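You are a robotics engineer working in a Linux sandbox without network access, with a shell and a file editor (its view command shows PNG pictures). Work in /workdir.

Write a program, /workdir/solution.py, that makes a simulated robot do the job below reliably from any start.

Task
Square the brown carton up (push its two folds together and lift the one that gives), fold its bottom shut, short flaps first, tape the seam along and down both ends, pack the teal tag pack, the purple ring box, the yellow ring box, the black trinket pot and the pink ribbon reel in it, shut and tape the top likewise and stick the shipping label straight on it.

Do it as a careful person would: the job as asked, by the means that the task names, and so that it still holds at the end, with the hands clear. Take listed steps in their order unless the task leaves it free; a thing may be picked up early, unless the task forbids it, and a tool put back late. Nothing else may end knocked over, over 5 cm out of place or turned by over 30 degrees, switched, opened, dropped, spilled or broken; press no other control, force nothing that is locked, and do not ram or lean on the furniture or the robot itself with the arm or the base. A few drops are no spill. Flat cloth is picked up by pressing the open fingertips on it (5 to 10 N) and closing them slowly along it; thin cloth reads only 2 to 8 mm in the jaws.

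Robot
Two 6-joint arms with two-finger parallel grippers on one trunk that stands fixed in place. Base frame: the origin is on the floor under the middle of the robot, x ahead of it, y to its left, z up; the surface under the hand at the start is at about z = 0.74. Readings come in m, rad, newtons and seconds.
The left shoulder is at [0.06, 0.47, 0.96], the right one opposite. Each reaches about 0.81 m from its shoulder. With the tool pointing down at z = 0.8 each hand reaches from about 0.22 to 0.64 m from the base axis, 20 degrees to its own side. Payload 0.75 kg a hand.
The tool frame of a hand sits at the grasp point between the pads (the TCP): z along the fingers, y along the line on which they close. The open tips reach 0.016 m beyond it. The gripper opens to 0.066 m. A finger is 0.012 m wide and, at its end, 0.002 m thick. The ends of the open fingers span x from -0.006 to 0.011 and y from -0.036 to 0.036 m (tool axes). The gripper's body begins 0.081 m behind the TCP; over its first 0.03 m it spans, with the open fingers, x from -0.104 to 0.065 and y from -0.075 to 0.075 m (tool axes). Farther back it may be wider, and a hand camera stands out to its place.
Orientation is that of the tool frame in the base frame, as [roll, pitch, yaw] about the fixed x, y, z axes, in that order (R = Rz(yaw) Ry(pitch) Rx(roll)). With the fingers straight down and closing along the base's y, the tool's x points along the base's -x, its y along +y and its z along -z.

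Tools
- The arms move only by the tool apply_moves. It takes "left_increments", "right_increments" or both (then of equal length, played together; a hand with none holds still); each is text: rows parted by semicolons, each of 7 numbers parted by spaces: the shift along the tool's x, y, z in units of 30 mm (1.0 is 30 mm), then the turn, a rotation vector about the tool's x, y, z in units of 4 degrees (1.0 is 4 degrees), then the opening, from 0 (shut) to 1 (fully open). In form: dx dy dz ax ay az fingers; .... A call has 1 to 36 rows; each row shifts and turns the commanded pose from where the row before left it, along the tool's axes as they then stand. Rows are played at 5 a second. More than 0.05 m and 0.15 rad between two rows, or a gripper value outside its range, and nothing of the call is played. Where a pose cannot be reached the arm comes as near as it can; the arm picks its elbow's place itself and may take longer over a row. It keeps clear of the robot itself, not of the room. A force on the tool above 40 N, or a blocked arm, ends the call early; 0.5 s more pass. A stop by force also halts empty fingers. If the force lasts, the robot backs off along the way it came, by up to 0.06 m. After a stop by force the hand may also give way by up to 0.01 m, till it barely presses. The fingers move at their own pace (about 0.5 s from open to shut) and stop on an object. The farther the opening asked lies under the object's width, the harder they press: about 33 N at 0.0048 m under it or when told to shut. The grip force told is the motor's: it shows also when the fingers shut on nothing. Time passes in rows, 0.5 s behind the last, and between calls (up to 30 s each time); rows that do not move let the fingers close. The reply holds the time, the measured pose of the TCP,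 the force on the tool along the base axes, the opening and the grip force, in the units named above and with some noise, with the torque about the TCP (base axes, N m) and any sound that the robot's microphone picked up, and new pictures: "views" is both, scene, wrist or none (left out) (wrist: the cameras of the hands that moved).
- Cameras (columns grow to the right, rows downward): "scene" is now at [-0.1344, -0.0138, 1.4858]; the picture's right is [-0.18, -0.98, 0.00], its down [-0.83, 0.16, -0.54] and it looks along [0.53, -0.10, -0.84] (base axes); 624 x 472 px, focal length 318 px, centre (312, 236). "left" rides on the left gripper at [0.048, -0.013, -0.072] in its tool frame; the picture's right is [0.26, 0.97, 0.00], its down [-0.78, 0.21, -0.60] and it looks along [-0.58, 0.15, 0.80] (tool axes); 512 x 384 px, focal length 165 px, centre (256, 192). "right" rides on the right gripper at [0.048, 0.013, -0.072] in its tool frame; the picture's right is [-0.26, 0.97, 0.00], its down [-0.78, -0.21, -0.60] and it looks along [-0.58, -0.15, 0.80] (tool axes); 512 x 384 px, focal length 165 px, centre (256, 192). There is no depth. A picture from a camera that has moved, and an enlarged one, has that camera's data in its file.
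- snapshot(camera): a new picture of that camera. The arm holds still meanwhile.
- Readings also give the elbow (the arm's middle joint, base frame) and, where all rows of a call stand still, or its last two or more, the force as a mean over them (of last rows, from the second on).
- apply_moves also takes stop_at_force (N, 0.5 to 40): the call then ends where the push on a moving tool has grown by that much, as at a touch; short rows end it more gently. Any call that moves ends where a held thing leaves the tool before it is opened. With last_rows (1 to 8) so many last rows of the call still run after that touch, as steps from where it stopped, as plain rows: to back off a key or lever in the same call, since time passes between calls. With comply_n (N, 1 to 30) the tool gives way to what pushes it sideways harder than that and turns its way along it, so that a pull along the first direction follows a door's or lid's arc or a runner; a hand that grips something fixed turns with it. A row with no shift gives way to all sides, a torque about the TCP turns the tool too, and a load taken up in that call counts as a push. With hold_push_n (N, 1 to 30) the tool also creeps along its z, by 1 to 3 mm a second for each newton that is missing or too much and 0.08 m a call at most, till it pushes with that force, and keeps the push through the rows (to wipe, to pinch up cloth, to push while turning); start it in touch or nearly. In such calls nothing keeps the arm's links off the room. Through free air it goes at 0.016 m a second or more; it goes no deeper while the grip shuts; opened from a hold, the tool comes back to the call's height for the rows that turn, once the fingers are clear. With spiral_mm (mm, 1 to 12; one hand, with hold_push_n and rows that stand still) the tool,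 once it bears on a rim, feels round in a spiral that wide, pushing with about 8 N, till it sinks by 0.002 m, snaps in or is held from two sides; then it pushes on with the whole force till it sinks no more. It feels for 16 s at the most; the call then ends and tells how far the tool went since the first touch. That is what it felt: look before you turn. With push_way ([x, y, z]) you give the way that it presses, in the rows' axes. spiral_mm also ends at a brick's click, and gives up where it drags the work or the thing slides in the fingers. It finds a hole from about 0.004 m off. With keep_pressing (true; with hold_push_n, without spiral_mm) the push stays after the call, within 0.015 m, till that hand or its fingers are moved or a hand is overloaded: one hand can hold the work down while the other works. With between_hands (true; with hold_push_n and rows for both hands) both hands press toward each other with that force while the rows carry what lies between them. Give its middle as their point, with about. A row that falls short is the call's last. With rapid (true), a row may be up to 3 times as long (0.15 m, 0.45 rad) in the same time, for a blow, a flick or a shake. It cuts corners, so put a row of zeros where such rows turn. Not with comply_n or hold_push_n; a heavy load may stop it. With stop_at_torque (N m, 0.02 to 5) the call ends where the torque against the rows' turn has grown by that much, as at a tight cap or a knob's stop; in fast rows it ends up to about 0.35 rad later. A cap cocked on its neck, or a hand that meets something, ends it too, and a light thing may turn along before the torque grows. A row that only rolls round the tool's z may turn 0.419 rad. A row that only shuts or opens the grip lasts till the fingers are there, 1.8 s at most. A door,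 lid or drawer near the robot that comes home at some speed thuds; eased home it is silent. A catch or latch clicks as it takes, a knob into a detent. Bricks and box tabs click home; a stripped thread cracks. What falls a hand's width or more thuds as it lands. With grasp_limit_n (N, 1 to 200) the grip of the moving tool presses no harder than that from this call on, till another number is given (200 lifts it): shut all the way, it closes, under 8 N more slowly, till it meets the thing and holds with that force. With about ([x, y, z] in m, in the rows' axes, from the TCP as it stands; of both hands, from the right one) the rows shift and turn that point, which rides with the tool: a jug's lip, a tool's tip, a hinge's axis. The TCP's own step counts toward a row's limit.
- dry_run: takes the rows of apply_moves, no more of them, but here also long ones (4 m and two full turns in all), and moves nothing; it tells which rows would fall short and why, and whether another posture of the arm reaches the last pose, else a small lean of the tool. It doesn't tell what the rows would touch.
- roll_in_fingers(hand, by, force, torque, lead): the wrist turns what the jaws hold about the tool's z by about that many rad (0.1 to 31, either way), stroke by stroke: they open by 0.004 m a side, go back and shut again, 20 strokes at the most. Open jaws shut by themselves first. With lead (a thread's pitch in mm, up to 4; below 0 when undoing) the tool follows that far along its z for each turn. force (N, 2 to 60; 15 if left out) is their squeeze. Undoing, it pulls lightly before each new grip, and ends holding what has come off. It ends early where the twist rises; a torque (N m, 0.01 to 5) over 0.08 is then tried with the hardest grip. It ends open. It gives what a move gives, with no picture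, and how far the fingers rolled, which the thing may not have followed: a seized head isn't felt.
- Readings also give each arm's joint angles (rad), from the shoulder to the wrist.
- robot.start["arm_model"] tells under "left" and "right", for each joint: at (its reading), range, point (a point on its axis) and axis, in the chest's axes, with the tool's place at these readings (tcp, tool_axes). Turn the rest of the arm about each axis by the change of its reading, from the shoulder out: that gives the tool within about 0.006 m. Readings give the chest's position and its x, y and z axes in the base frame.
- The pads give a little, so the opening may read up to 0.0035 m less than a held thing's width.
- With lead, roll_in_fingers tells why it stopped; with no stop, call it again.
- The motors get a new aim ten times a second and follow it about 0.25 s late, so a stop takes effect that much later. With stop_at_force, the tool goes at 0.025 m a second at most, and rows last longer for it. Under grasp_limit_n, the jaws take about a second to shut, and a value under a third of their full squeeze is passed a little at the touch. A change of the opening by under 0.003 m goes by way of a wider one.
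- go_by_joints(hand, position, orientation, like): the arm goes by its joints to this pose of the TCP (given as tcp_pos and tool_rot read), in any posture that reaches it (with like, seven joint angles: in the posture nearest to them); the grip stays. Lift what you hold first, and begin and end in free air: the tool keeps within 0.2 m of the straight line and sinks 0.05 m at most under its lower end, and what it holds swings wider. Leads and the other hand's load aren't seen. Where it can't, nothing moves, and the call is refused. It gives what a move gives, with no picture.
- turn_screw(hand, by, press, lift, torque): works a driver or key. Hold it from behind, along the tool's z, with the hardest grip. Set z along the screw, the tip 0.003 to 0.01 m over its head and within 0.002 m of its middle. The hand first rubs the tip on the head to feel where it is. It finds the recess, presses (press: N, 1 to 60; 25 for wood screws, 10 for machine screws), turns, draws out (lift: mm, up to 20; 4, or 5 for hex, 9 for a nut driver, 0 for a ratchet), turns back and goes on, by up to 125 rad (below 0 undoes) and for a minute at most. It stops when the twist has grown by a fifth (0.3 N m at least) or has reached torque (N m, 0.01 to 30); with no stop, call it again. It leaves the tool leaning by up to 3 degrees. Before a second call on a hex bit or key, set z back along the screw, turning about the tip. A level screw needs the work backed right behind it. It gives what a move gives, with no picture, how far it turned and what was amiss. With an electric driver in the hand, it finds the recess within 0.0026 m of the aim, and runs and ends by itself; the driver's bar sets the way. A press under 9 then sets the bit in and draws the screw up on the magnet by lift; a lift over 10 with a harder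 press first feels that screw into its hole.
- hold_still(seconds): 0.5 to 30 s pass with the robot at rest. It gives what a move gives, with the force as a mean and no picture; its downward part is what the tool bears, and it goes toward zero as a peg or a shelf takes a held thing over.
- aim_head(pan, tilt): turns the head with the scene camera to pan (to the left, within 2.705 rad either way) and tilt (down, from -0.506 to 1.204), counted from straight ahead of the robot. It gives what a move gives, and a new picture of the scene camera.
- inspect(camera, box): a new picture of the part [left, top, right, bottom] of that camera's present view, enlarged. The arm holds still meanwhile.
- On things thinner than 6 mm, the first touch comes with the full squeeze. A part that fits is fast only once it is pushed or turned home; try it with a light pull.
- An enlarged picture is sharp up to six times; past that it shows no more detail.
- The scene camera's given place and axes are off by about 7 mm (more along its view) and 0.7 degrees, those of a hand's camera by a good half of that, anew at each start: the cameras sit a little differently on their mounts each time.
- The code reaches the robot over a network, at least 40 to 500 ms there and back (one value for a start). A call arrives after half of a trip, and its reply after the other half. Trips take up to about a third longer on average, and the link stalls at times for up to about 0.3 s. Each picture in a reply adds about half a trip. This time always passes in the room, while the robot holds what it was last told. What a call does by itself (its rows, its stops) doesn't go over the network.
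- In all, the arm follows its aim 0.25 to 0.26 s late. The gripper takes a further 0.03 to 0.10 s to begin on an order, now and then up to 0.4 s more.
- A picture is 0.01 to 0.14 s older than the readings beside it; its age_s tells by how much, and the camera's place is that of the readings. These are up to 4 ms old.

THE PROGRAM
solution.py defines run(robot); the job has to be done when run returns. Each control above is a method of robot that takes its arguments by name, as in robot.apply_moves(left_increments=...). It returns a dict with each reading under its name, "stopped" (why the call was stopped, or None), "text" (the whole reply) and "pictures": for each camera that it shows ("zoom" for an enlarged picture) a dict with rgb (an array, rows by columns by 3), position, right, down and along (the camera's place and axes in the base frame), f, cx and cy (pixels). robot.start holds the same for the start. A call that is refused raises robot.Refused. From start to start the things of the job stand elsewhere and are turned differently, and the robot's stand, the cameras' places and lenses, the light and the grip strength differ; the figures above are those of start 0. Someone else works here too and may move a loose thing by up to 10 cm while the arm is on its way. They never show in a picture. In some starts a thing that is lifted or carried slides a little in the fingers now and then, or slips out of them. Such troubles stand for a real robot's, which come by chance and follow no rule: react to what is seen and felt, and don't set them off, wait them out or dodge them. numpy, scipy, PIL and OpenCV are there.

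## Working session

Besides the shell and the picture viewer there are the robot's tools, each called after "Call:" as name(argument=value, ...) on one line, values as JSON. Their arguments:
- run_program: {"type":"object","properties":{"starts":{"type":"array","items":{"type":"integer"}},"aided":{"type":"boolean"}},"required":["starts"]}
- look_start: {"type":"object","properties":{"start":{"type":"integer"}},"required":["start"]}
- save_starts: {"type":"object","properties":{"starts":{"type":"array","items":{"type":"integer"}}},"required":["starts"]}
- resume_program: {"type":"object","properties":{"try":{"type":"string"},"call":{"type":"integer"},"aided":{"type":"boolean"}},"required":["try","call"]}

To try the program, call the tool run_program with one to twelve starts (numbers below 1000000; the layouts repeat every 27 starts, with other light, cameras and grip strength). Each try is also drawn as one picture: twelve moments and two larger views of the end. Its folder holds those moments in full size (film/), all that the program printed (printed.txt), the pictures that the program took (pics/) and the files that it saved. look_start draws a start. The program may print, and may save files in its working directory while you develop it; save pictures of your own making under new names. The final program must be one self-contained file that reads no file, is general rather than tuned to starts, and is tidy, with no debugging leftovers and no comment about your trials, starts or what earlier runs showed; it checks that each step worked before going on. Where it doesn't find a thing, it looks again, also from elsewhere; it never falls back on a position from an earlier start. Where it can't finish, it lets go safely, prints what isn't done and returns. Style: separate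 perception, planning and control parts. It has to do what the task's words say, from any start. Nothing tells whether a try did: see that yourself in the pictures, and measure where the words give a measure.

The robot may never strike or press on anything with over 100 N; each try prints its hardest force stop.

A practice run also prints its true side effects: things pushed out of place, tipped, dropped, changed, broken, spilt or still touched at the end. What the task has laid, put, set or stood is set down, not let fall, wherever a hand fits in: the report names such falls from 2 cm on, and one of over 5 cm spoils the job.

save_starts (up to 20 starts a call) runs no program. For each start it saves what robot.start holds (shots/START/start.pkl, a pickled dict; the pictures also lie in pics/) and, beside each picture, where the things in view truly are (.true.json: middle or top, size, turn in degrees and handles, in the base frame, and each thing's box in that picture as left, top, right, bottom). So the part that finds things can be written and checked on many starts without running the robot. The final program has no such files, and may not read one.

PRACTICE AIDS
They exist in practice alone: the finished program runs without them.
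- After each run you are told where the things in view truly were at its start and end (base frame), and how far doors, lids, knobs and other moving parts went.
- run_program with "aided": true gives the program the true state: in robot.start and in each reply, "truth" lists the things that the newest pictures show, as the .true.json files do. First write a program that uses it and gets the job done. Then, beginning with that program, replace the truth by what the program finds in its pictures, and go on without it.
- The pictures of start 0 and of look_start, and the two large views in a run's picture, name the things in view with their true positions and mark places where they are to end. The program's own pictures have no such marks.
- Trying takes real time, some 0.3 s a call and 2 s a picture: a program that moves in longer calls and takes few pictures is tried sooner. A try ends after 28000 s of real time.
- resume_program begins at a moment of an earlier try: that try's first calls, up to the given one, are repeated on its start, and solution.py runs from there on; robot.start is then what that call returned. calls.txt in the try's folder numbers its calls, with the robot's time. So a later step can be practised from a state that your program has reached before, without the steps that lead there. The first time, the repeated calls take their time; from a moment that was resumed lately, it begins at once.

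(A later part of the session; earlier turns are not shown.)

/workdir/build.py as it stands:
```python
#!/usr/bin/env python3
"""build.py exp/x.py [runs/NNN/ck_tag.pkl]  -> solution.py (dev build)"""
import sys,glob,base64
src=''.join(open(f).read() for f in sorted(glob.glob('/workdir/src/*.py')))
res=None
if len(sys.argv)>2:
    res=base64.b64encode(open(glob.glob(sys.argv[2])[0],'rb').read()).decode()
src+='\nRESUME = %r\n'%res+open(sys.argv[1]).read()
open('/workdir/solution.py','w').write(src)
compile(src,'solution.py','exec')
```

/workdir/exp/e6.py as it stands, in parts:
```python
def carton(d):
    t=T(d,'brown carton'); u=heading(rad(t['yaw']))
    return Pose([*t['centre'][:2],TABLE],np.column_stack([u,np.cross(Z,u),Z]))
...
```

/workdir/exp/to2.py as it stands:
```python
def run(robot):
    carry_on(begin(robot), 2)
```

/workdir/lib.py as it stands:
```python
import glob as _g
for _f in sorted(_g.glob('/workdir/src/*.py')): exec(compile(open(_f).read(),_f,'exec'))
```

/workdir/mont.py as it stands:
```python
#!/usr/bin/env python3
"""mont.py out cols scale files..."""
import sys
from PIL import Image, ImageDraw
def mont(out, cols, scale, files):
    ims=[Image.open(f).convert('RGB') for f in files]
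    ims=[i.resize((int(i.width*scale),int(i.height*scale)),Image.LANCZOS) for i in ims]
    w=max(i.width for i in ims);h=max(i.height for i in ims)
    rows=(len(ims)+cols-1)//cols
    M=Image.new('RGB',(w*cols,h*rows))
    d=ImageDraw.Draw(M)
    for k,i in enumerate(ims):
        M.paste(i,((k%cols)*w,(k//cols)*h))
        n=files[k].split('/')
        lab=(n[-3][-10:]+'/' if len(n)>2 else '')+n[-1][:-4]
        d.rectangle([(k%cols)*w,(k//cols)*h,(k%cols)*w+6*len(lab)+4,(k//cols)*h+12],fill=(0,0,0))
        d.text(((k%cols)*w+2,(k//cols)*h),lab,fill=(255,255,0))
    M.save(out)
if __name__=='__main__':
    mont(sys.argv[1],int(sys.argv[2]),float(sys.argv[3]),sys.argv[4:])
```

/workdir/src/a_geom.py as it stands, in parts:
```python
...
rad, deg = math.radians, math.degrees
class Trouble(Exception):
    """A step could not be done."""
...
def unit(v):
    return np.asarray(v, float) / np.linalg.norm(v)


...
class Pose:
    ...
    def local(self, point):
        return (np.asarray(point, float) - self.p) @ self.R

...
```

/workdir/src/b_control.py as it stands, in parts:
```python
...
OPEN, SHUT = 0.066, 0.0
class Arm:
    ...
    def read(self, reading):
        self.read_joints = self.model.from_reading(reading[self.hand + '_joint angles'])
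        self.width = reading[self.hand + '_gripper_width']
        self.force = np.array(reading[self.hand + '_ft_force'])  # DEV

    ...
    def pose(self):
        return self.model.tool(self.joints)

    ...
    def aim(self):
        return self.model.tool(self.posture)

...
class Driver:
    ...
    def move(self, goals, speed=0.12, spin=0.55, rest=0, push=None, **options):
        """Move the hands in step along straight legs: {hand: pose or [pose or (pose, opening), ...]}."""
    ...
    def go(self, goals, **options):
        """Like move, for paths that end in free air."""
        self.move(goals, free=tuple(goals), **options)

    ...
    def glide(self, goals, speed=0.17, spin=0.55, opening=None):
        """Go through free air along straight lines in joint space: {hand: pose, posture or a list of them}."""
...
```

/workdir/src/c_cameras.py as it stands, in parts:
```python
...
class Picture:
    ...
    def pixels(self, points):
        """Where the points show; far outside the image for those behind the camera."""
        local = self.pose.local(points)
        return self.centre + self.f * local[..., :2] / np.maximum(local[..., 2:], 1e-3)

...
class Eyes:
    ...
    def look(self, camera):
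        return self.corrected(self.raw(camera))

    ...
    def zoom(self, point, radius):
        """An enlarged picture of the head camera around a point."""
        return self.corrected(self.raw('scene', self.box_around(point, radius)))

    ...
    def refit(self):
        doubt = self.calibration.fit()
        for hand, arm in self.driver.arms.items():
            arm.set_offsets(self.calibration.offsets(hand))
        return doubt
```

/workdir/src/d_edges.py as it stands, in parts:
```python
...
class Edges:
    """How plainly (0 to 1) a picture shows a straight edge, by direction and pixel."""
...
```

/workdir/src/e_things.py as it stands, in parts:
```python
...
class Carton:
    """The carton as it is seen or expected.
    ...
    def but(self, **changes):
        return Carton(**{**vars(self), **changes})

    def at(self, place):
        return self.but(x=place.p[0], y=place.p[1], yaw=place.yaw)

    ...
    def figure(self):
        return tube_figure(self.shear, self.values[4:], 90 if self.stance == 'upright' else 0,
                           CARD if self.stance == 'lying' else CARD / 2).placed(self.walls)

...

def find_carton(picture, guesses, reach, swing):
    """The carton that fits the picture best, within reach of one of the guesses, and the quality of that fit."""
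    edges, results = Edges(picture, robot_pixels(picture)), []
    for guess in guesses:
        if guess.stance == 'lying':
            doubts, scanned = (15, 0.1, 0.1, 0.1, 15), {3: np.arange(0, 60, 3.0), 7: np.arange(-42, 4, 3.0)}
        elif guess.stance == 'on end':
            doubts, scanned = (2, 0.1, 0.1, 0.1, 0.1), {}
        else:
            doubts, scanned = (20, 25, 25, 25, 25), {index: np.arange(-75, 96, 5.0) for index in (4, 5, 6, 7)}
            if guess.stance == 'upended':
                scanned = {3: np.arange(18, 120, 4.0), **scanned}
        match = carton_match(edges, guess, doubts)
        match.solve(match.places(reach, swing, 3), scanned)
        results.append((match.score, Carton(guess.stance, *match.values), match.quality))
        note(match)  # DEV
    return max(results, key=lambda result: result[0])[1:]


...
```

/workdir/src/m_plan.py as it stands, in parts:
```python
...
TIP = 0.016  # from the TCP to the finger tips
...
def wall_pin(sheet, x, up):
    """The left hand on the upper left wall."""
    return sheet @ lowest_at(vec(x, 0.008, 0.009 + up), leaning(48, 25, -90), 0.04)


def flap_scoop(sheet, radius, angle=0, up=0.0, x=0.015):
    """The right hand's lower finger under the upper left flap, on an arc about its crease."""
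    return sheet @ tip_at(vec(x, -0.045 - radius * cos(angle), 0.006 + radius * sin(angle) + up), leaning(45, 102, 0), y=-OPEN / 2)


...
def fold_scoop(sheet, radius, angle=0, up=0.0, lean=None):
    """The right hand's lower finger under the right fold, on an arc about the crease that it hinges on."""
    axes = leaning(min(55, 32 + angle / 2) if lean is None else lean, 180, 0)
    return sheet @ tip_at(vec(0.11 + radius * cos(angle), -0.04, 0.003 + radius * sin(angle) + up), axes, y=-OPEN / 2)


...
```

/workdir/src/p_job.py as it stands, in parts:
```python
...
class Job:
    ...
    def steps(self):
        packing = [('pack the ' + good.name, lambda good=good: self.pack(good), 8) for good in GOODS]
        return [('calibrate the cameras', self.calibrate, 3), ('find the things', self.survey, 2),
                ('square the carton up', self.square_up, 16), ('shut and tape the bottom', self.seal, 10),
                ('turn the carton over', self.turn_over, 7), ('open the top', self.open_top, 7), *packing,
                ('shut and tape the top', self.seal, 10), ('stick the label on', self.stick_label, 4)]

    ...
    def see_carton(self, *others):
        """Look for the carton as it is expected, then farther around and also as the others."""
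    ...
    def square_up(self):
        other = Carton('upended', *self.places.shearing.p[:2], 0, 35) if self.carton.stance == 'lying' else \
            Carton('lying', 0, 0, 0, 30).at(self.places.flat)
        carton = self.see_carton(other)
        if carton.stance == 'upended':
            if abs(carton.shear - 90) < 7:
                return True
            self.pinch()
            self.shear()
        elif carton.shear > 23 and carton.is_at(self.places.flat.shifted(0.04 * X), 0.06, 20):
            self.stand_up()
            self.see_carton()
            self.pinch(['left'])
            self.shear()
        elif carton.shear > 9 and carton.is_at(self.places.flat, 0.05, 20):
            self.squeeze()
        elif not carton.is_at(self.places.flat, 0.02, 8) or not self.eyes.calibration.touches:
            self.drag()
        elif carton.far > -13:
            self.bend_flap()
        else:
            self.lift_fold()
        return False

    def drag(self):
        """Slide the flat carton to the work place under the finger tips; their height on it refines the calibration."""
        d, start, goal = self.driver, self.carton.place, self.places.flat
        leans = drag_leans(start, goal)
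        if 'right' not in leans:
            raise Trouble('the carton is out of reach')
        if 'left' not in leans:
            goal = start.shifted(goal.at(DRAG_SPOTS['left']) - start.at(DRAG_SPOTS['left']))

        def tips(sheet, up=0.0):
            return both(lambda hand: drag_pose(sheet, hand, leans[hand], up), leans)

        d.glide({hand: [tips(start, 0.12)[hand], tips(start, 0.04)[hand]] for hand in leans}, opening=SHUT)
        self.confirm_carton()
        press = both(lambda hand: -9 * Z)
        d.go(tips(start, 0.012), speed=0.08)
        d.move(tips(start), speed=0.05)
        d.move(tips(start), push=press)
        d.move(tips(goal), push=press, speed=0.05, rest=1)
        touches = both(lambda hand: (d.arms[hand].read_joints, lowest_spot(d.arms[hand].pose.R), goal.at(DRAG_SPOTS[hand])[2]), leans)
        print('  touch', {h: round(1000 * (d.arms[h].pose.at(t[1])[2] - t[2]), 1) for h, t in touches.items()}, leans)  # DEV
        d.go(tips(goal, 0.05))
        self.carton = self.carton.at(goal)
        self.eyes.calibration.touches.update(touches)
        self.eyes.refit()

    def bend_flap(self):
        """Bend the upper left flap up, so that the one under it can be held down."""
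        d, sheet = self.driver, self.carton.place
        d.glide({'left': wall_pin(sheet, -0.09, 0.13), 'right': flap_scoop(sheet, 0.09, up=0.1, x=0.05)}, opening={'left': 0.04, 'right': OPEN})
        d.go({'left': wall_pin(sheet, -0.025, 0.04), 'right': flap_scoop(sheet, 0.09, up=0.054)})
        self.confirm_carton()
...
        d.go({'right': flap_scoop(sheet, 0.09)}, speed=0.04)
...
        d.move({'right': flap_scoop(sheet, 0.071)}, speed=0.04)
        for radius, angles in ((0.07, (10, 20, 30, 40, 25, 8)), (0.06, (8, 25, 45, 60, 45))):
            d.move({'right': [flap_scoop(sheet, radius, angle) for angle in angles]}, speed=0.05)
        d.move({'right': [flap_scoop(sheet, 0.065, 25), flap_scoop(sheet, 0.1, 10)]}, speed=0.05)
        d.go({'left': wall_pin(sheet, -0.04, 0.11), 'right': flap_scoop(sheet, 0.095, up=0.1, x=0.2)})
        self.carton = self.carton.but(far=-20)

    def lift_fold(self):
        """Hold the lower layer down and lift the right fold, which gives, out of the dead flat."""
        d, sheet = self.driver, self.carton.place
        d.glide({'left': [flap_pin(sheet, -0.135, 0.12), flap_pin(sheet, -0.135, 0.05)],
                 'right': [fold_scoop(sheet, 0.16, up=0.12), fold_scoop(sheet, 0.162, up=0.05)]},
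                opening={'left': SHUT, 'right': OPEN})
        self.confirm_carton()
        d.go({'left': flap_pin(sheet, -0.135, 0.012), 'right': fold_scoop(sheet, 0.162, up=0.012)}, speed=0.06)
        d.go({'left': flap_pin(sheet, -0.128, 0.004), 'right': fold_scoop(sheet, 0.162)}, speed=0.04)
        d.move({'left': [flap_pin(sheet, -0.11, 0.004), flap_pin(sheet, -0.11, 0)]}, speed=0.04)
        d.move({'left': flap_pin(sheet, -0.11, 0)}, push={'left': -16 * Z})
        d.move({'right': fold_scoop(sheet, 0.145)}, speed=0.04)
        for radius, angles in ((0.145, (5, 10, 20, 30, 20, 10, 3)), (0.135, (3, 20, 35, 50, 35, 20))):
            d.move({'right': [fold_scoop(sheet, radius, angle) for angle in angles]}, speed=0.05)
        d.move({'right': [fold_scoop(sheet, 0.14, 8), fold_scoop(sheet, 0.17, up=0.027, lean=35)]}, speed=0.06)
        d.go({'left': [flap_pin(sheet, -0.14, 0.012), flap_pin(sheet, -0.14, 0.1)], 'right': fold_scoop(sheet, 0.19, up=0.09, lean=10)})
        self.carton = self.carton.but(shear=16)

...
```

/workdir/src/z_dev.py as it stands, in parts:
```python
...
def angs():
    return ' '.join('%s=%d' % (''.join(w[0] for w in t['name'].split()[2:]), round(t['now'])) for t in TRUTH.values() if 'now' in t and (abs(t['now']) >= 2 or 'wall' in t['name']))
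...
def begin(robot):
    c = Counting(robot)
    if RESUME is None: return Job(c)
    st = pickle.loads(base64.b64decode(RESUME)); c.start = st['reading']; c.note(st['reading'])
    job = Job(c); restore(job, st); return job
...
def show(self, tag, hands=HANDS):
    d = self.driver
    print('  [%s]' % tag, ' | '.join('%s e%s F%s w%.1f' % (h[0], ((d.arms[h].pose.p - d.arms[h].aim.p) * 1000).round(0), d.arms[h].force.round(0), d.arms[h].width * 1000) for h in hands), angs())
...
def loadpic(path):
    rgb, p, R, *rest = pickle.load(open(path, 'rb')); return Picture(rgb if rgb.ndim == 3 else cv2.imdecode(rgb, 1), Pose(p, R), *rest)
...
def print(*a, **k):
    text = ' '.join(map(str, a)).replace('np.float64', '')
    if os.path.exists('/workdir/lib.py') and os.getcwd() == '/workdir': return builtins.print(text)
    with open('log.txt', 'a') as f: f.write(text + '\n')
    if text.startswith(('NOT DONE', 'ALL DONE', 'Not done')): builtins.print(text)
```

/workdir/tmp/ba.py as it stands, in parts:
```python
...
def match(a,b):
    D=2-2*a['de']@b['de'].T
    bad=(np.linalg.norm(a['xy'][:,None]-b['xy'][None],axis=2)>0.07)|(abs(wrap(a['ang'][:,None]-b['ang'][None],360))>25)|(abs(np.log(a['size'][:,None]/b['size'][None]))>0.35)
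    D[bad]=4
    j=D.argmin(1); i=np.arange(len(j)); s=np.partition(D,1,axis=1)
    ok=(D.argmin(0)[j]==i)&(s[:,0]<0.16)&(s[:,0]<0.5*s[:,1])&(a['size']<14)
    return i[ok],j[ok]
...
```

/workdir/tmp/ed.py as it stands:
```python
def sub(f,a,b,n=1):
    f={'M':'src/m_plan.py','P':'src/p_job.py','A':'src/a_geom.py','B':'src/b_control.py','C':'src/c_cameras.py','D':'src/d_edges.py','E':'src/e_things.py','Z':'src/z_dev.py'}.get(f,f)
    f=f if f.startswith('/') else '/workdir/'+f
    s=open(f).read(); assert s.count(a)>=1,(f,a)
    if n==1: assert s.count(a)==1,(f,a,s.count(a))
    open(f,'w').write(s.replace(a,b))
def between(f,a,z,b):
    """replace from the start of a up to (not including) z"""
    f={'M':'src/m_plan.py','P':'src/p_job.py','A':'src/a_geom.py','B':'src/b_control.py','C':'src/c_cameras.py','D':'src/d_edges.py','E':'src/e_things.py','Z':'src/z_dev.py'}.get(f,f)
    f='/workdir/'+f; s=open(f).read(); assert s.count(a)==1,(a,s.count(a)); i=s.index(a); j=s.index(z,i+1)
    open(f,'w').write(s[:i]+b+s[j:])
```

View /workdir/tmp/m.png

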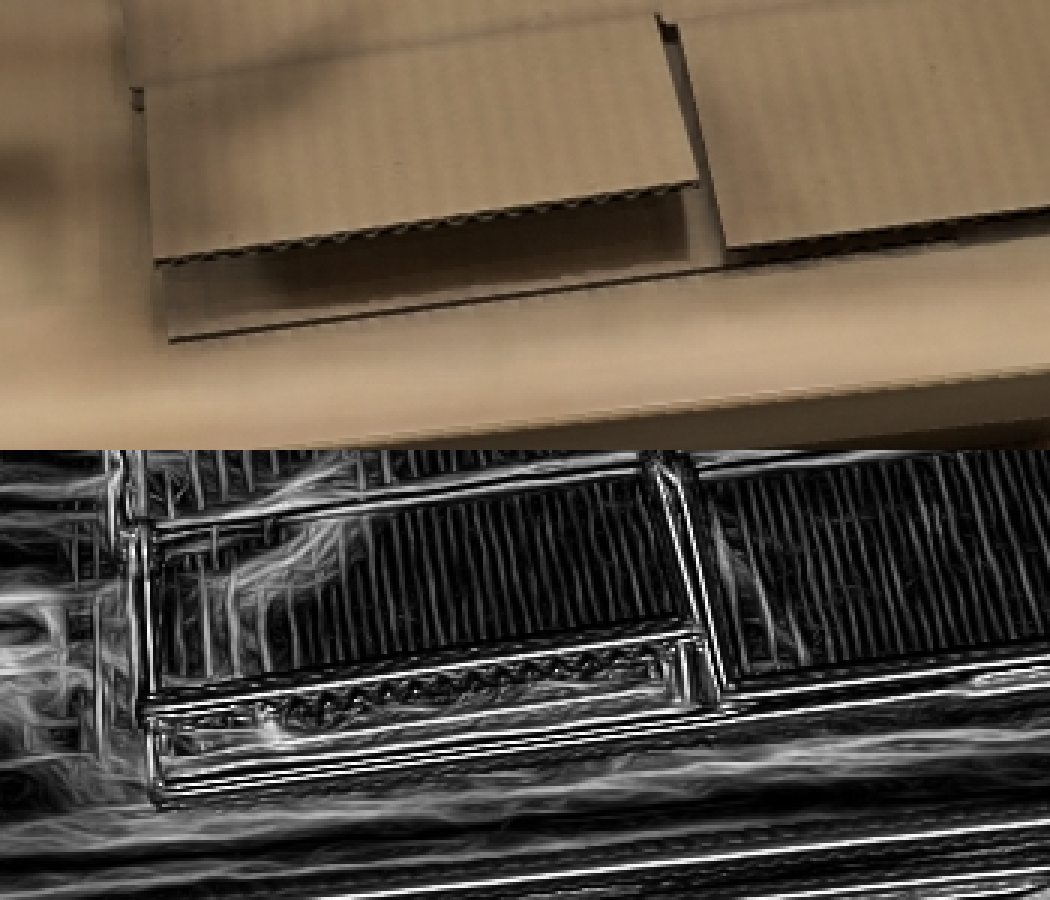

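```bash
cd /workdir; python3 - <<'E'
import sys; sys.path.insert(0,'tmp')
from ed import *
sub('E',"""doubts, scanned = (15, 0.1, 0.1, 0.1, 15), {3: np.arange(0, 60, 3.0), 7: np.arange(-42, 4, 3.0)}""","""doubts, scanned = (15, 0.1, 0.1, 0.1, 5), {3: np.arange(0, 60, 3.0)}""")
sub('E',"""        results.append((match.score, Carton(guess.stance, *match.values), match.quality))
""","""        found = Carton(guess.stance, *match.values)
        results.append((match.score, found.but(far=flap_lift(edges, found)) if guess.stance == 'lying' else found, match.quality))
""")
sub('E',"def find_carton(",'''def flap_lift(edges, carton):
    """The angle of the lying carton's upper left flap: the first edge that is met from its crease on."""
    for angle in range(-45, 0):
        ends = edges.picture.pixels(carton.but(far=angle).figure.lines[-5])
        if edges.read(edges.sharp, *np.linspace(*ends, 40).T, ends[1] - ends[0]).mean() > 0.45:
            return angle
    return 0


def find_carton(''')
E
cat > tmp/g1.py <<'E'
import sys; sys.path.insert(0,'/workdir')
from lib import *
DEV['pics']=False
for f,c in (('runs/067_start7/p0061.pic',(.442,-.060,-90)),('runs/067_start7/p0048.pic',(.442,-.060,-90)),('runs/067_start7/p0230.pic',(.442,-.060,-90)),('runs/067_start1/p0077.pic',(.447,-.089,-82)),('runs/067_start1/p0064.pic',(.447,-.089,-82)),('runs/067_start10/p0062.pic',(.443,-.113,-86)),('runs/067_start0/p0060.pic',(.441,-.138,-88)),('runs/067_start0/p0073.pic',(.441,-.138,-88)),('runs/067_start0/p0086.pic',(.441,-.138,-88)),('runs/067_start0/p0099.pic',(.441,-.138,-88))):
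    p=loadpic(f); k,q=find_carton(p,[Carton('lying',*c[:2],rad(c[2]),3,far=-20)],.03,rad(10)); e=Edges(p)
    print(f[9:],round(k.shear,1),k.far,round(q,2),''.join(str(int(10*e.read(e.sharp,*np.linspace(*ends,40).T,ends[1]-ends[0]).mean())) for ends in (p.pixels(k.but(far=a).figure.lines[-5]) for a in range(-45,5))))
E
python3 tmp/g1.py
cat > exp/x.py <<'E'
def run(robot):
    job=begin(robot); d=job.driver; sheet=job.see_carton().place
    def st(tag):
        P=d.right.pose; tip=sheet.local(P.at(0.0025,-OPEN/2,TIP)); print(tag,(tip*1000).round(1),d.right.force.round(),d.left.force.round(),angs())
    d.glide({'left': wall_pin(sheet, -0.09, 0.13), 'right': flap_scoop(sheet, 0.09, up=0.1, x=0.05)}, opening={'left': 0.04, 'right': OPEN})
    d.go({'left': wall_pin(sheet, -0.025, 0.04), 'right': flap_scoop(sheet, 0.09, up=0.054)}); st('hover')
    d.go({'left': wall_pin(sheet, -0.025, 0.016), 'right': flap_scoop(sheet, 0.09, up=0.014)}, speed=0.08); st('low')
    d.go({'right': flap_scoop(sheet, 0.09)}, speed=0.04); st('down')
    d.move({'left': wall_pin(sheet, -0.025, 0)}, speed=0.05)
    d.move({'left': wall_pin(sheet, -0.025, 0)}, push={'left': -14 * Z}); st('pinned')
    def pic(n): cv2.imwrite('z%s.png'%n,job.eyes.zoom(sheet.at(0.015,-0.12,0),0.06).rgb[...,::-1]); cv2.imwrite('w%s.png'%n,job.eyes.look('right').rgb[...,::-1])
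    pic(0)
    d.move({'right': flap_scoop(sheet, 0.071)}, speed=0.04); pic(1); st('in')
    for a in (5,10,20):
        d.move({'right': flap_scoop(sheet, 0.07,a)}, speed=0.05); pic(a); st(a)
E
./build.py exp/x.py runs/067_start1/ck_0063.pkl
```

```text
start7/p0061.pic 3.1 -16 0.59 00100000000000000000000000000721000000011002641001
start7/p0048.pic 2.8 0 0.52 00000000000000000000000001000000000000000000018402
start7/p0230.pic 3.3 -20 0.59 01100000000000000000000026010000001100451004521122
start1/p0077.pic 3.4 0 0.53 00000000000000000000000000000000000000000000000165
start1/p0064.pic 3.2 0 0.51 00000000000000000000000000000000000000000000000660
start10/p0062.pic 3.7 -16 0.59 00000000000000000000000000000710000110000015510123
start0/p0060.pic 4.3 0 0.52 00000000000000000000000000000000000000000000000037
start0/p0073.pic 4.3 0 0.51 00000000000000000000000000000000000000000000000037
start0/p0086.pic 4.2 0 0.51 00000000000000000000000000000000000000000000000028
start0/p0099.pic 3.8 -16 0.57 00000000000000000000000000001720000000011002551012
```

Call:
resume_program(try="067_start1", call=63, aided=true)

```text
start 1: the program ran to its end; ended at 104 s after 21 calls; force stops 0; side effects: carton left is still touched; picture: runs/068_start1/film.png
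truly, at the start (base frame, m): brown carton middle [0.441, -0.111, 0.742], turned -62.0 degrees; teal tag pack middle [0.533, 0.158, 0.76], turned -90.0 degrees; brown carton inside top [0.406, -0.13, 0.818], turned -62.0 degrees; purple ring box middle [0.362, 0.207, 0.768], turned -90.0 degrees; yellow ring box middle [0.362, 0.107, 0.768], turned -90.0 degrees; black trinket pot middle [0.449, 0.208, 0.771], turned -90.0 degrees; pink ribbon reel middle [0.449, 0.108, 0.761], turned -90.0 degrees; shipping label middle [0.657, 0.11, 0.815], turned -68.0 degrees; brown carton left bottom flap middle [0.354, -0.118, 0.748], turned to 0.0 degrees (shut 90.0, open 0.0); brown carton front bottom flap middle [0.367, -0.151, 0.742], turned to 0.0 degrees (shut 90.0, open 0.0); brown carton left wall middle [0.424, -0.08, 0.748], turned to 2.0 degrees (shut 90.0, open 0.0); brown carton left top flap middle [0.495, -0.043, 0.748], turned to 0.0 degrees (shut 90.0, open 0.0); black work board middle [0.447, 0.158, 0.744], turned -90.0 degrees; brown carton front top flap middle [0.515, -0.072, 0.742], turned to 0.0 degrees (shut 90.0, open 0.0); brown carton back bottom flap middle [0.437, -0.283, 0.751], turned to 0.0 degrees (shut 90.0, open 0.0); brown carton back wall middle [0.511, -0.244, 0.751], turned to 178.0 degrees (shut 90.0, open 0.0)
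truly, at the end (base frame, m): brown carton middle [0.438, -0.096, 0.742], turned -81.0 degrees; teal tag pack middle [0.533, 0.158, 0.76], turned -90.0 degrees; brown carton inside top [0.399, -0.102, 0.818], turned -81.0 degrees; purple ring box middle [0.362, 0.207, 0.768], turned -90.0 degrees; yellow ring box middle [0.362, 0.107, 0.768], turned -90.0 degrees; black trinket pot middle [0.449, 0.208, 0.771], turned -90.0 degrees; pink ribbon reel middle [0.449, 0.108, 0.761], turned -90.0 degrees; shipping label middle [0.657, 0.11, 0.815], turned -68.0 degrees; brown carton left wall middle [0.432, -0.061, 0.748], turned to 2.0 degrees (shut 90.0, open 0.0); brown carton front bottom flap middle [0.355, -0.11, 0.742], turned to 0.0 degrees (shut 90.0, open 0.0); brown carton left bottom flap middle [0.353, -0.074, 0.748], turned to -0.2 degrees (shut 90.0, open 0.0); brown carton left top flap middle [0.511, -0.048, 0.748], turned to 0.0 degrees (shut 90.0, open 0.0); brown carton front top flap middle [0.521, -0.082, 0.742], turned to 0.1 degrees (shut 90.0, open 0.0); brown carton back bottom flap middle [0.38, -0.257, 0.751], turned to 0.0 degrees (shut 90.0, open 0.0); brown carton back wall middle [0.462, -0.244, 0.751], turned to 178.0 degrees (shut 90.0, open 0.0); brown carton back top flap middle [0.545, -0.23, 0.751], turned to 0.0 degrees (shut 90.0, open 0.0)
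truly, parts that move: brown carton left bottom flap turns from 90 (shut) to 0 (open) degrees: 0 at the start, -0.2 to 0 on the way, -0.2 at the end; brown carton front bottom flap turns from 90 (shut) to 0 (open) degrees: 0 at the start, 0 to 0.1 on the way, 0 at the end; brown carton left wall turns from 90 (shut) to 0 (open) degrees: 2 at the start, 2 to 2 on the way, 2 at the end; brown carton left top flap turns from 90 (shut) to 0 (open) degrees: 0 at the start, 0 to 0 on the way, 0 at the end; brown carton front top flap turns from 90 (shut) to 0 (open) degrees: 0 at the start, 0 to 0.1 on the way, 0.1 at the end; brown carton back bottom flap turns from 90 (shut) to 0 (open) degrees: 0 at the start, 0 to 0 on the way, 0 at the end; brown carton back wall turns from 90 (shut) to 0 (open) degrees: 178 at the start, 178 to 178 on the way, 178 at the end; brown carton back top flap turns from 90 (shut) to 0 (open) degrees: 0 at the start, 0 to 0 on the way, 0 at the end
```

```bash
cd /workdir; R=runs/068_start1; cat $R/log.txt; python3 mont.py tmp/m.jpg 3 0.8 $R/z0.png $R/z1.png $R/z10.png $R/w0.png $R/w1.png $R/w10.png
```

```text
  SEE lying 0.442 -0.090 -81 sh3 fl [0 0 0 0] q0.55 | err [ 4.  6. -0.] lw=2 bw=178
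hover [  15.6 -132.6   60.2] [-1. -3.  2.] [-2.  4.  2.] lw=2 bw=178
low [  13.9 -134.5   20.1] [-0. -2.  3.] [-2.  2.  2.] lw=2 bw=178
down [  13.8 -135.1    7. ] [-1. -2.  2.] [-1.  2.  2.] lw=2 bw=178
pinned [  13.1 -134.8    5.8] [-0. -2.  1.] [-2.  2. 16.] lw=2 bw=178
in [  13.8 -119.8    3.1] [-7. -7.  7.] [-0.  2. 16.] lw=2 bw=178
5 [  13.6 -117.1    8.4] [-2.  0. -3.] [-2.  1. 16.] lw=2 bw=178
10 [  13.7 -115.1   16.6] [-0. -0. -3.] [-2.  2. 15.] lw=2 bw=178
20 [  14.2 -110.9   27.9] [-0.  1. -3.] [-1.  2. 16.] lw=2 bw=178
```

View /workdir/tmp/m.jpg

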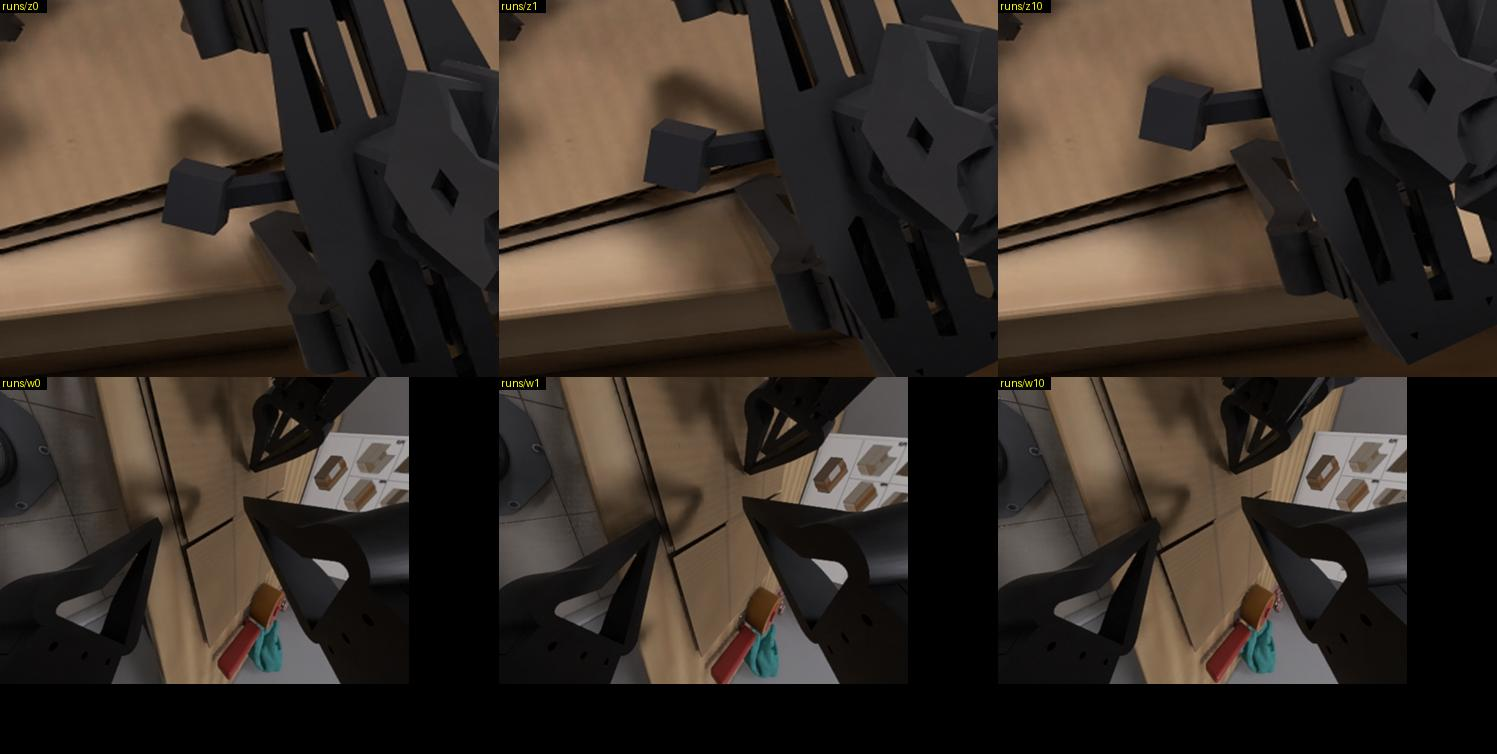

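```bash
cd /workdir; python3 - <<'E'
import sys; sys.path.insert(0,'tmp')
from ed import *
sub('P',"    def bend_flap(self):",'''    def slip_under(self, scoop, outer, inner, heights):
        """Feel with the right hand's lower finger for the gap under an edge, going from one radius to the other."""
        d, way = self.driver, unit(scoop(inner, 0).p - scoop(outer, 0).p)
        for up in heights:
            for radius in (outer + 0.005, outer):
                d.go({'right': scoop(radius, up)}, speed=0.04, rest=1)
            self.show('before %s' % up, ['right'])  # DEV
            d.move({'right': scoop(inner, up)}, speed=0.025, rest=1)
            self.show('under', ['right'])  # DEV
            if (d.right.aim.p - d.right.pose.p) @ way < 0.004:
                return
        raise Trouble('the finger does not get under the edge')

    def bend_flap(self):''')
sub('P',"""        d.go({'right': flap_scoop(sheet, 0.09)}, speed=0.04)
""","")
sub('P',"""        d.move({'right': flap_scoop(sheet, 0.071)}, speed=0.04)
        for radius, angles in ((0.07, (10, 20, 30, 40, 25, 8)), (0.06, (8, 25, 45, 60, 45))):
            d.move({'right': [flap_scoop(sheet, radius, angle) for angle in angles]}, speed=0.05)
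        d.move({'right': [flap_scoop(sheet, 0.065, 25), flap_scoop(sheet, 0.1, 10)]}, speed=0.05)
""","""        self.slip_under(lambda radius, up: flap_scoop(sheet, radius, up=up), 0.08, 0.064, (0, 0.0015, -0.0015, 0.003))
        d.move({'right': [flap_scoop(sheet, 0.06, angle) for angle in (8, 25, 45, 60)]}, speed=0.05, rest=5)
        d.move({'right': [flap_scoop(sheet, 0.06, 45), flap_scoop(sheet, 0.065, 25), flap_scoop(sheet, 0.1, 10)]}, speed=0.05)
""")
sub('P',"""'right': fold_scoop(sheet, 0.162)}, speed=0.04)""","""'right': fold_scoop(sheet, 0.162, up=0.004)}, speed=0.04)""")
sub('P',"""        d.move({'right': fold_scoop(sheet, 0.145)}, speed=0.04)
        for radius, angles in ((0.145, (5, 10, 20, 30, 20, 10, 3)), (0.135, (3, 20, 35, 50, 35, 20))):
            d.move({'right': [fold_scoop(sheet, radius, angle) for angle in angles]}, speed=0.05)
""","""        self.slip_under(lambda radius, up: fold_scoop(sheet, radius, up=up), 0.157, 0.142, (0, -0.0015, 0.0015))
        d.move({'right': [fold_scoop(sheet, 0.137, angle) for angle in (5, 20, 35, 50, 35, 20)]}, speed=0.05)
""")
sub('P',"""        d.move(tips(goal), push=press, speed=0.05, rest=1)
""","""        d.move(tips(goal), push=press, speed=0.05, rest=1)
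        self.show('dragged', leans)  # DEV
""")
sub('P',"""        self.eyes.calibration.touches.update(touches)
        self.eyes.refit()
""","""        if self.carton.shear < 7:
            self.eyes.calibration.touches.update(touches)
            self.eyes.refit()
""")
sub('P',"elif carton.far > -13:","elif carton.far > -12:")
sub('P',"('square the carton up', self.square_up, 16)","('square the carton up', self.square_up, 12)")
E
grep -n "fold_scoop\|def C\|def R" -A3 exp/e23.py | head -50; ./build.py exp/to2.py
```

```text
5:    def R(uu,h,tau=32,vv=-0.04): return tip(C.at(uu,vv,h),*axes(tau,90,0,v),y=-0.033)
6-    def where(): return C.local(d.right.pose.at(0.0025,-0.033,0.016))
7-    d.left.opening=0; d.right.opening=0.066
8-    print(chk('left',[L(-0.04,-0.11,0.004)]),chk('right',[R(0.27,0.003),R(0.11,0.14,55)]))
```

Call:
run_program(starts=[7,0,1,10], aided=true)

```text
start 7: the program ran to its end; ended at 458 s after 236 calls; force stops 0; side effects: none; picture: runs/069_start7/film.png
truly, at the start (base frame, m): brown carton middle [0.419, -0.052, 0.742], turned -85.0 degrees; teal tag pack middle [0.54, 0.212, 0.76], turned -90.0 degrees; brown carton inside top [0.379, -0.055, 0.818], turned -85.0 degrees; purple ring box middle [0.369, 0.262, 0.768], turned -90.0 degrees; yellow ring box middle [0.369, 0.162, 0.768], turned -90.0 degrees; black trinket pot middle [0.456, 0.262, 0.771], turned -90.0 degrees; pink ribbon reel middle [0.456, 0.162, 0.761], turned -90.0 degrees; shipping label middle [0.66, 0.194, 0.815], turned -89.0 degrees; brown carton left bottom flap middle [0.336, -0.023, 0.748], turned to 0.0 degrees (shut 90.0, open 0.0); brown carton front bottom flap middle [0.335, -0.058, 0.742], turned to 0.0 degrees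 (shut 90.0, open 0.0); black work board middle [0.454, 0.212, 0.744], turned -90.0 degrees; brown carton left wall middle [0.416, -0.017, 0.748], turned to 2.0 degrees (shut 90.0, open 0.0); brown carton back bottom flap middle [0.347, -0.208, 0.751], turned to 0.0 degrees (shut 90.0, open 0.0); brown carton back wall middle [0.431, -0.201, 0.751], turned to 178.0 degrees (shut 90.0, open 0.0); brown carton left top flap middle [0.496, -0.01, 0.748], turned to 0.0 degrees (shut 90.0, open 0.0); brown carton front top flap middle [0.502, -0.045, 0.742], turned to 0.0 degrees (shut 90.0, open 0.0)
truly, at the end (base frame, m): brown carton middle [0.454, -0.052, 0.742], turned -91.0 degrees; teal tag pack middle [0.54, 0.212, 0.76], turned -90.0 degrees; brown carton inside top [0.415, -0.051, 0.818], turned -91.0 degrees; purple ring box middle [0.369, 0.262, 0.768], turned -90.0 degrees; yellow ring box middle [0.369, 0.162, 0.768], turned -90.0 degrees; black trinket pot middle [0.456, 0.262, 0.771], turned -90.0 degrees; pink ribbon reel middle [0.456, 0.162, 0.761], turned -90.0 degrees; shipping label middle [0.66, 0.194, 0.815], turned -89.0 degrees; brown carton left wall middle [0.455, -0.017, 0.748], turned to 2.0 degrees (shut 90.0, open 0.0); brown carton back wall middle [0.453, -0.202, 0.751], turned to 178.0 degrees (shut 90.0, open 0.0); brown carton left bottom flap middle [0.377, -0.016, 0.761], turned to -19.2 degrees (shut 90.0, open 0.0); brown carton back bottom flap middle [0.369, -0.201, 0.751], turned to 0.0 degrees (shut 90.0, open 0.0); brown carton left top flap middle [0.535, -0.018, 0.748], turned to 0.0 degrees (shut 90.0, open 0.0); brown carton back top flap middle [0.537, -0.203, 0.751], turned to 0.0 degrees (shut 90.0, open 0.0); brown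 carton front bottom flap middle [0.371, -0.051, 0.742], turned to 0.0 degrees (shut 90.0, open 0.0); brown carton right bottom flap middle [0.373, -0.236, 0.744], turned to 0.1 degrees (shut 90.0, open 0.0)
truly, parts that move: brown carton left bottom flap turns from 90 (shut) to 0 (open) degrees: 0 at the start, -45.1 to 0 on the way, -19.2 at the end; brown carton front bottom flap turns from 90 (shut) to 0 (open) degrees: 0 at the start, -0.2 to 0.1 on the way, 0 at the end; brown carton left wall turns from 90 (shut) to 0 (open) degrees: 2 at the start, 2 to 2.1 on the way, 2 at the end; brown carton back bottom flap turns from 90 (shut) to 0 (open) degrees: 0 at the start, 0 to 0 on the way, 0 at the end; brown carton back wall turns from 90 (shut) to 0 (open) degrees: 178 at the start, 177.9 to 178 on the way, 178 at the end; brown carton left top flap turns from 90 (shut) to 0 (open) degrees: 0 at the start, 0 to 0 on the way, 0 at the end; brown carton front top flap turns from 90 (shut) to 0 (open) degrees: 0 at the start, 0 to 0.2 on the way, 0.2 at the end; brown carton back top flap turns from 90 (shut) to 0 (open) degrees: 0 at the start, 0 to 0 on the way, 0 at the end
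NOT DONE square the carton up

start 0: the program ran to its end; ended at 372 s after 206 calls; force stops 0; side effects: none; picture: runs/069_start0/film.png
truly, at the start (base frame, m): brown carton middle [0.386, -0.152, 0.742], turned -96.0 degrees; teal tag pack middle [0.49, 0.112, 0.76], turned -90.0 degrees; brown carton inside top [0.346, -0.148, 0.818], turned -96.0 degrees; purple ring box middle [0.319, 0.162, 0.768], turned -90.0 degrees; yellow ring box middle [0.319, 0.062, 0.768], turned -90.0 degrees; black trinket pot middle [0.406, 0.162, 0.771], turned -90.0 degrees; pink ribbon reel middle [0.406, 0.062, 0.761], turned -90.0 degrees; shipping label middle [0.627, 0.111, 0.815], turned -84.0 degrees; black work board middle [0.404, 0.112, 0.744], turned -90.0 degrees; brown carton left wall middle [0.389, -0.117, 0.748], turned to 2.0 degrees (shut 90.0, open 0.0); brown carton back wall middle [0.37, -0.301, 0.751], turned to 178.0 degrees (shut 90.0, open 0.0); brown carton front bottom flap middle [0.302, -0.143, 0.742], turned to 0.0 degrees (shut 90.0, open 0.0); brown carton left bottom flap middle [0.31, -0.109, 0.748], turned to 0.0 degrees (shut 90.0, open 0.0); brown carton back bottom flap middle [0.286, -0.292, 0.751], turned to 0.0 degrees (shut 90.0, open 0.0); brown carton front top flap middle [0.469, -0.161, 0.742], turned to 0.0 degrees (shut 90.0, open 0.0); brown carton left top flap middle [0.469, -0.126, 0.748], turned to 0.0 degrees (shut 90.0, open 0.0)
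truly, at the end (base frame, m): brown carton middle [0.459, -0.125, 0.742], turned -95.0 degrees; teal tag pack middle [0.49, 0.112, 0.76], turned -90.0 degrees; brown carton inside top [0.419, -0.122, 0.819], turned -95.0 degrees; purple ring box middle [0.319, 0.162, 0.768], turned -90.0 degrees; yellow ring box middle [0.319, 0.062, 0.768], turned -90.0 degrees; black trinket pot middle [0.406, 0.162, 0.771], turned -90.0 degrees; pink ribbon reel middle [0.406, 0.062, 0.761], turned -90.0 degrees; shipping label middle [0.627, 0.111, 0.815], turned -84.0 degrees; brown carton right bottom flap middle [0.362, -0.302, 0.744], turned to 0.0 degrees (shut 90.0, open 0.0); brown carton back bottom flap middle [0.361, -0.267, 0.751], turned to 0.0 degrees (shut 90.0, open 0.0); red tape gun middle [0.499, -0.544, 0.769], turned 0.0 degrees; brown carton back wall middle [0.445, -0.274, 0.751], turned to 178.0 degrees (shut 90.0, open 0.0)
truly, parts that move: brown carton left wall turns from 90 (shut) to 0 (open) degrees: 2 at the start, 2 to 2.1 on the way, 2 at the end; brown carton back wall turns from 90 (shut) to 0 (open) degrees: 178 at the start, 177.9 to 178 on the way, 178 at the end; brown carton front bottom flap turns from 90 (shut) to 0 (open) degrees: 0 at the start, -0.2 to 0.1 on the way, -0.1 at the end; brown carton left bottom flap turns from 90 (shut) to 0 (open) degrees: 0 at the start, -47.3 to 0 on the way, -18.9 at the end; brown carton back bottom flap turns from 90 (shut) to 0 (open) degrees: 0 at the start, 0 to 0 on the way, 0 at the end; brown carton front top flap turns from 90 (shut) to 0 (open) degrees: 0 at the start, 0 to 0.1 on the way, 0.1 at the end; brown carton left top flap turns from 90 (shut) to 0 (open) degrees: 0 at the start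, 0 to 0 on the way, 0 at the end; brown carton back top flap turns from 90 (shut) to 0 (open) degrees: 0 at the start, 0 to 0 on the way, 0 at the end
NOT DONE square the carton up

start 1: the program ran to its end; ended at 360 s after 208 calls; force stops 0; side effects: none; picture: runs/069_start1/film.png
truly, at the start (base frame, m): brown carton middle [0.441, -0.111, 0.742], turned -62.0 degrees; teal tag pack middle [0.533, 0.158, 0.76], turned -90.0 degrees; brown carton inside top [0.406, -0.13, 0.818], turned -62.0 degrees; purple ring box middle [0.362, 0.207, 0.768], turned -90.0 degrees; yellow ring box middle [0.362, 0.107, 0.768], turned -90.0 degrees; black trinket pot middle [0.449, 0.208, 0.771], turned -90.0 degrees; pink ribbon reel middle [0.449, 0.108, 0.761], turned -90.0 degrees; shipping label middle [0.657, 0.11, 0.815], turned -68.0 degrees; brown carton left bottom flap middle [0.354, -0.118, 0.748], turned to 0.0 degrees (shut 90.0, open 0.0); brown carton front bottom flap middle [0.367, -0.151, 0.742], turned to 0.0 degrees (shut 90.0, open 0.0); brown carton left wall middle [0.424, -0.08, 0.748], turned to 2.0 degrees (shut 90.0, open 0.0); brown carton left top flap middle [0.495, -0.043, 0.748], turned to 0.0 degrees (shut 90.0, open 0.0); black work board middle [0.447, 0.158, 0.744], turned -90.0 degrees; brown carton front top flap middle [0.515, -0.072, 0.742], turned to 0.0 degrees (shut 90.0, open 0.0); brown carton back bottom flap middle [0.437, -0.283, 0.751], turned to 0.0 degrees (shut 90.0, open 0.0); brown carton back wall middle [0.511, -0.244, 0.751], turned to 178.0 degrees (shut 90.0, open 0.0)
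truly, at the end (base frame, m): brown carton middle [0.456, -0.08, 0.742], turned -95.0 degrees; teal tag pack middle [0.533, 0.158, 0.76], turned -90.0 degrees; brown carton inside top [0.416, -0.077, 0.819], turned -95.0 degrees; purple ring box middle [0.362, 0.207, 0.768], turned -90.0 degrees; yellow ring box middle [0.362, 0.107, 0.768], turned -90.0 degrees; black trinket pot middle [0.449, 0.208, 0.771], turned -90.0 degrees; pink ribbon reel middle [0.449, 0.108, 0.761], turned -90.0 degrees; shipping label middle [0.657, 0.11, 0.815], turned -68.0 degrees; brown carton right bottom flap middle [0.361, -0.258, 0.745], turned to 0.2 degrees (shut 90.0, open 0.0); brown carton back bottom flap middle [0.36, -0.223, 0.751], turned to 0.0 degrees (shut 90.0, open 0.0); red tape gun middle [0.534, -0.437, 0.769], turned -3.0 degrees
truly, parts that move: brown carton left bottom flap turns from 90 (shut) to 0 (open) degrees: 0 at the start, -46.1 to 0 on the way, -18.8 at the end; brown carton front bottom flap turns from 90 (shut) to 0 (open) degrees: 0 at the start, -0.2 to 0.1 on the way, -0.1 at the end; brown carton left wall turns from 90 (shut) to 0 (open) degrees: 2 at the start, 2 to 2 on the way, 2 at the end; brown carton left top flap turns from 90 (shut) to 0 (open) degrees: 0 at the start, 0 to 0 on the way, 0 at the end; brown carton front top flap turns from 90 (shut) to 0 (open) degrees: 0 at the start, 0 to 0.1 on the way, 0.1 at the end; brown carton back bottom flap turns from 90 (shut) to 0 (open) degrees: 0 at the start, 0 to 0 on the way, 0 at the end; brown carton back wall turns from 90 (shut) to 0 (open) degrees: 178 at the start, 178 to 178 on the way, 178 at the end; brown carton back top flap turns from 90 (shut) to 0 (open) degrees: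 0 at the start, 0 to 0 on the way, 0 at the end
NOT DONE square the carton up

start 10: the program ran to its end; ended at 446 s after 212 calls; force stops 0; side effects: none; picture: runs/069_start10/film.png
truly, at the start (base frame, m): brown carton middle [0.37, -0.15, 0.742], turned -64.0 degrees; teal tag pack middle [0.326, 0.082, 0.76], turned 176.0 degrees; brown carton inside top [0.334, -0.168, 0.818], turned -64.0 degrees; purple ring box middle [0.388, 0.249, 0.768], turned 176.0 degrees; yellow ring box middle [0.288, 0.256, 0.768], turned 176.0 degrees; black trinket pot middle [0.381, 0.162, 0.771], turned 176.0 degrees; pink ribbon reel middle [0.282, 0.169, 0.761], turned 176.0 degrees; shipping label middle [0.57, 0.075, 0.815], turned -117.0 degrees; brown carton left bottom flap middle [0.282, -0.154, 0.748], turned to 0.0 degrees (shut 90.0, open 0.0); black work board middle [0.332, 0.168, 0.744], turned 176.0 degrees; brown carton left wall middle [0.354, -0.119, 0.748], turned to 2.0 degrees (shut 90.0, open 0.0); brown carton front bottom flap middle [0.294, -0.187, 0.742], turned to 0.0 degrees (shut 90.0, open 0.0); brown carton left top flap middle [0.426, -0.084, 0.748], turned to 0.0 degrees (shut 90.0, open 0.0); brown carton front top flap middle [0.445, -0.113, 0.742], turned to 0.0 degrees (shut 90.0, open 0.0); brown carton back bottom flap middle [0.36, -0.322, 0.751], turned to 0.0 degrees (shut 90.0, open 0.0); brown carton back wall middle [0.436, -0.285, 0.751], turned to 178.0 degrees (shut 90.0, open 0.0)
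truly, at the end (base frame, m): brown carton middle [0.45, -0.104, 0.742], turned -93.0 degrees; teal tag pack middle [0.326, 0.082, 0.76], turned 176.0 degrees; brown carton inside top [0.411, -0.102, 0.818], turned -93.0 degrees; purple ring box middle [0.388, 0.249, 0.768], turned 176.0 degrees; yellow ring box middle [0.288, 0.256, 0.768], turned 176.0 degrees; black trinket pot middle [0.381, 0.162, 0.771], turned 176.0 degrees; pink ribbon reel middle [0.282, 0.169, 0.761], turned 176.0 degrees; shipping label middle [0.57, 0.075, 0.815], turned -117.0 degrees; brown carton left wall middle [0.452, -0.069, 0.748], turned to 2.0 degrees (shut 90.0, open 0.0); brown carton back wall middle [0.443, -0.254, 0.751], turned to 178.0 degrees (shut 90.0, open 0.0); brown carton left bottom flap middle [0.374, -0.065, 0.76], turned to -18.6 degrees (shut 90.0, open 0.0); brown carton left top flap middle [0.532, -0.072, 0.748], turned to 0.0 degrees (shut 90.0, open 0.0); brown carton back top flap middle [0.527, -0.257, 0.751], turned to 0.0 degrees (shut 90.0, open 0.0); brown carton back bottom flap middle [0.36, -0.25, 0.751], turned to 0.0 degrees (shut 90.0, open 0.0); brown carton front bottom flap middle [0.366, -0.1, 0.742], turned to 0.1 degrees (shut 90.0, open 0.0); brown carton right bottom flap middle [0.362, -0.285, 0.744], turned to -0.0 degrees (shut 90.0, open 0.0)
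truly, parts that move: brown carton left bottom flap turns from 90 (shut) to 0 (open) degrees: 0 at the start, -45 to 0 on the way, -18.6 at the end; brown carton left wall turns from 90 (shut) to 0 (open) degrees: 2 at the start, 2 to 2 on the way, 2 at the end; brown carton front bottom flap turns from 90 (shut) to 0 (open) degrees: 0 at the start, -0.2 to 0.1 on the way, 0.1 at the end; brown carton left top flap turns from 90 (shut) to 0 (open) degrees: 0 at the start, 0 to 0 on the way, 0 at the end; brown carton front top flap turns from 90 (shut) to 0 (open) degrees: 0 at the start, 0 to 0.1 on the way, 0.1 at the end; brown carton back bottom flap turns from 90 (shut) to 0 (open) degrees: 0 at the start, 0 to 0 on the way, 0 at the end; brown carton back wall turns from 90 (shut) to 0 (open) degrees: 178 at the start, 178 to 178 on the way, 178 at the end; brown carton back top flap turns from 90 (shut) to 0 (open) degrees: 0 at the start, 0 to 0 on the way, 0 at the end
NOT DONE square the carton up
```

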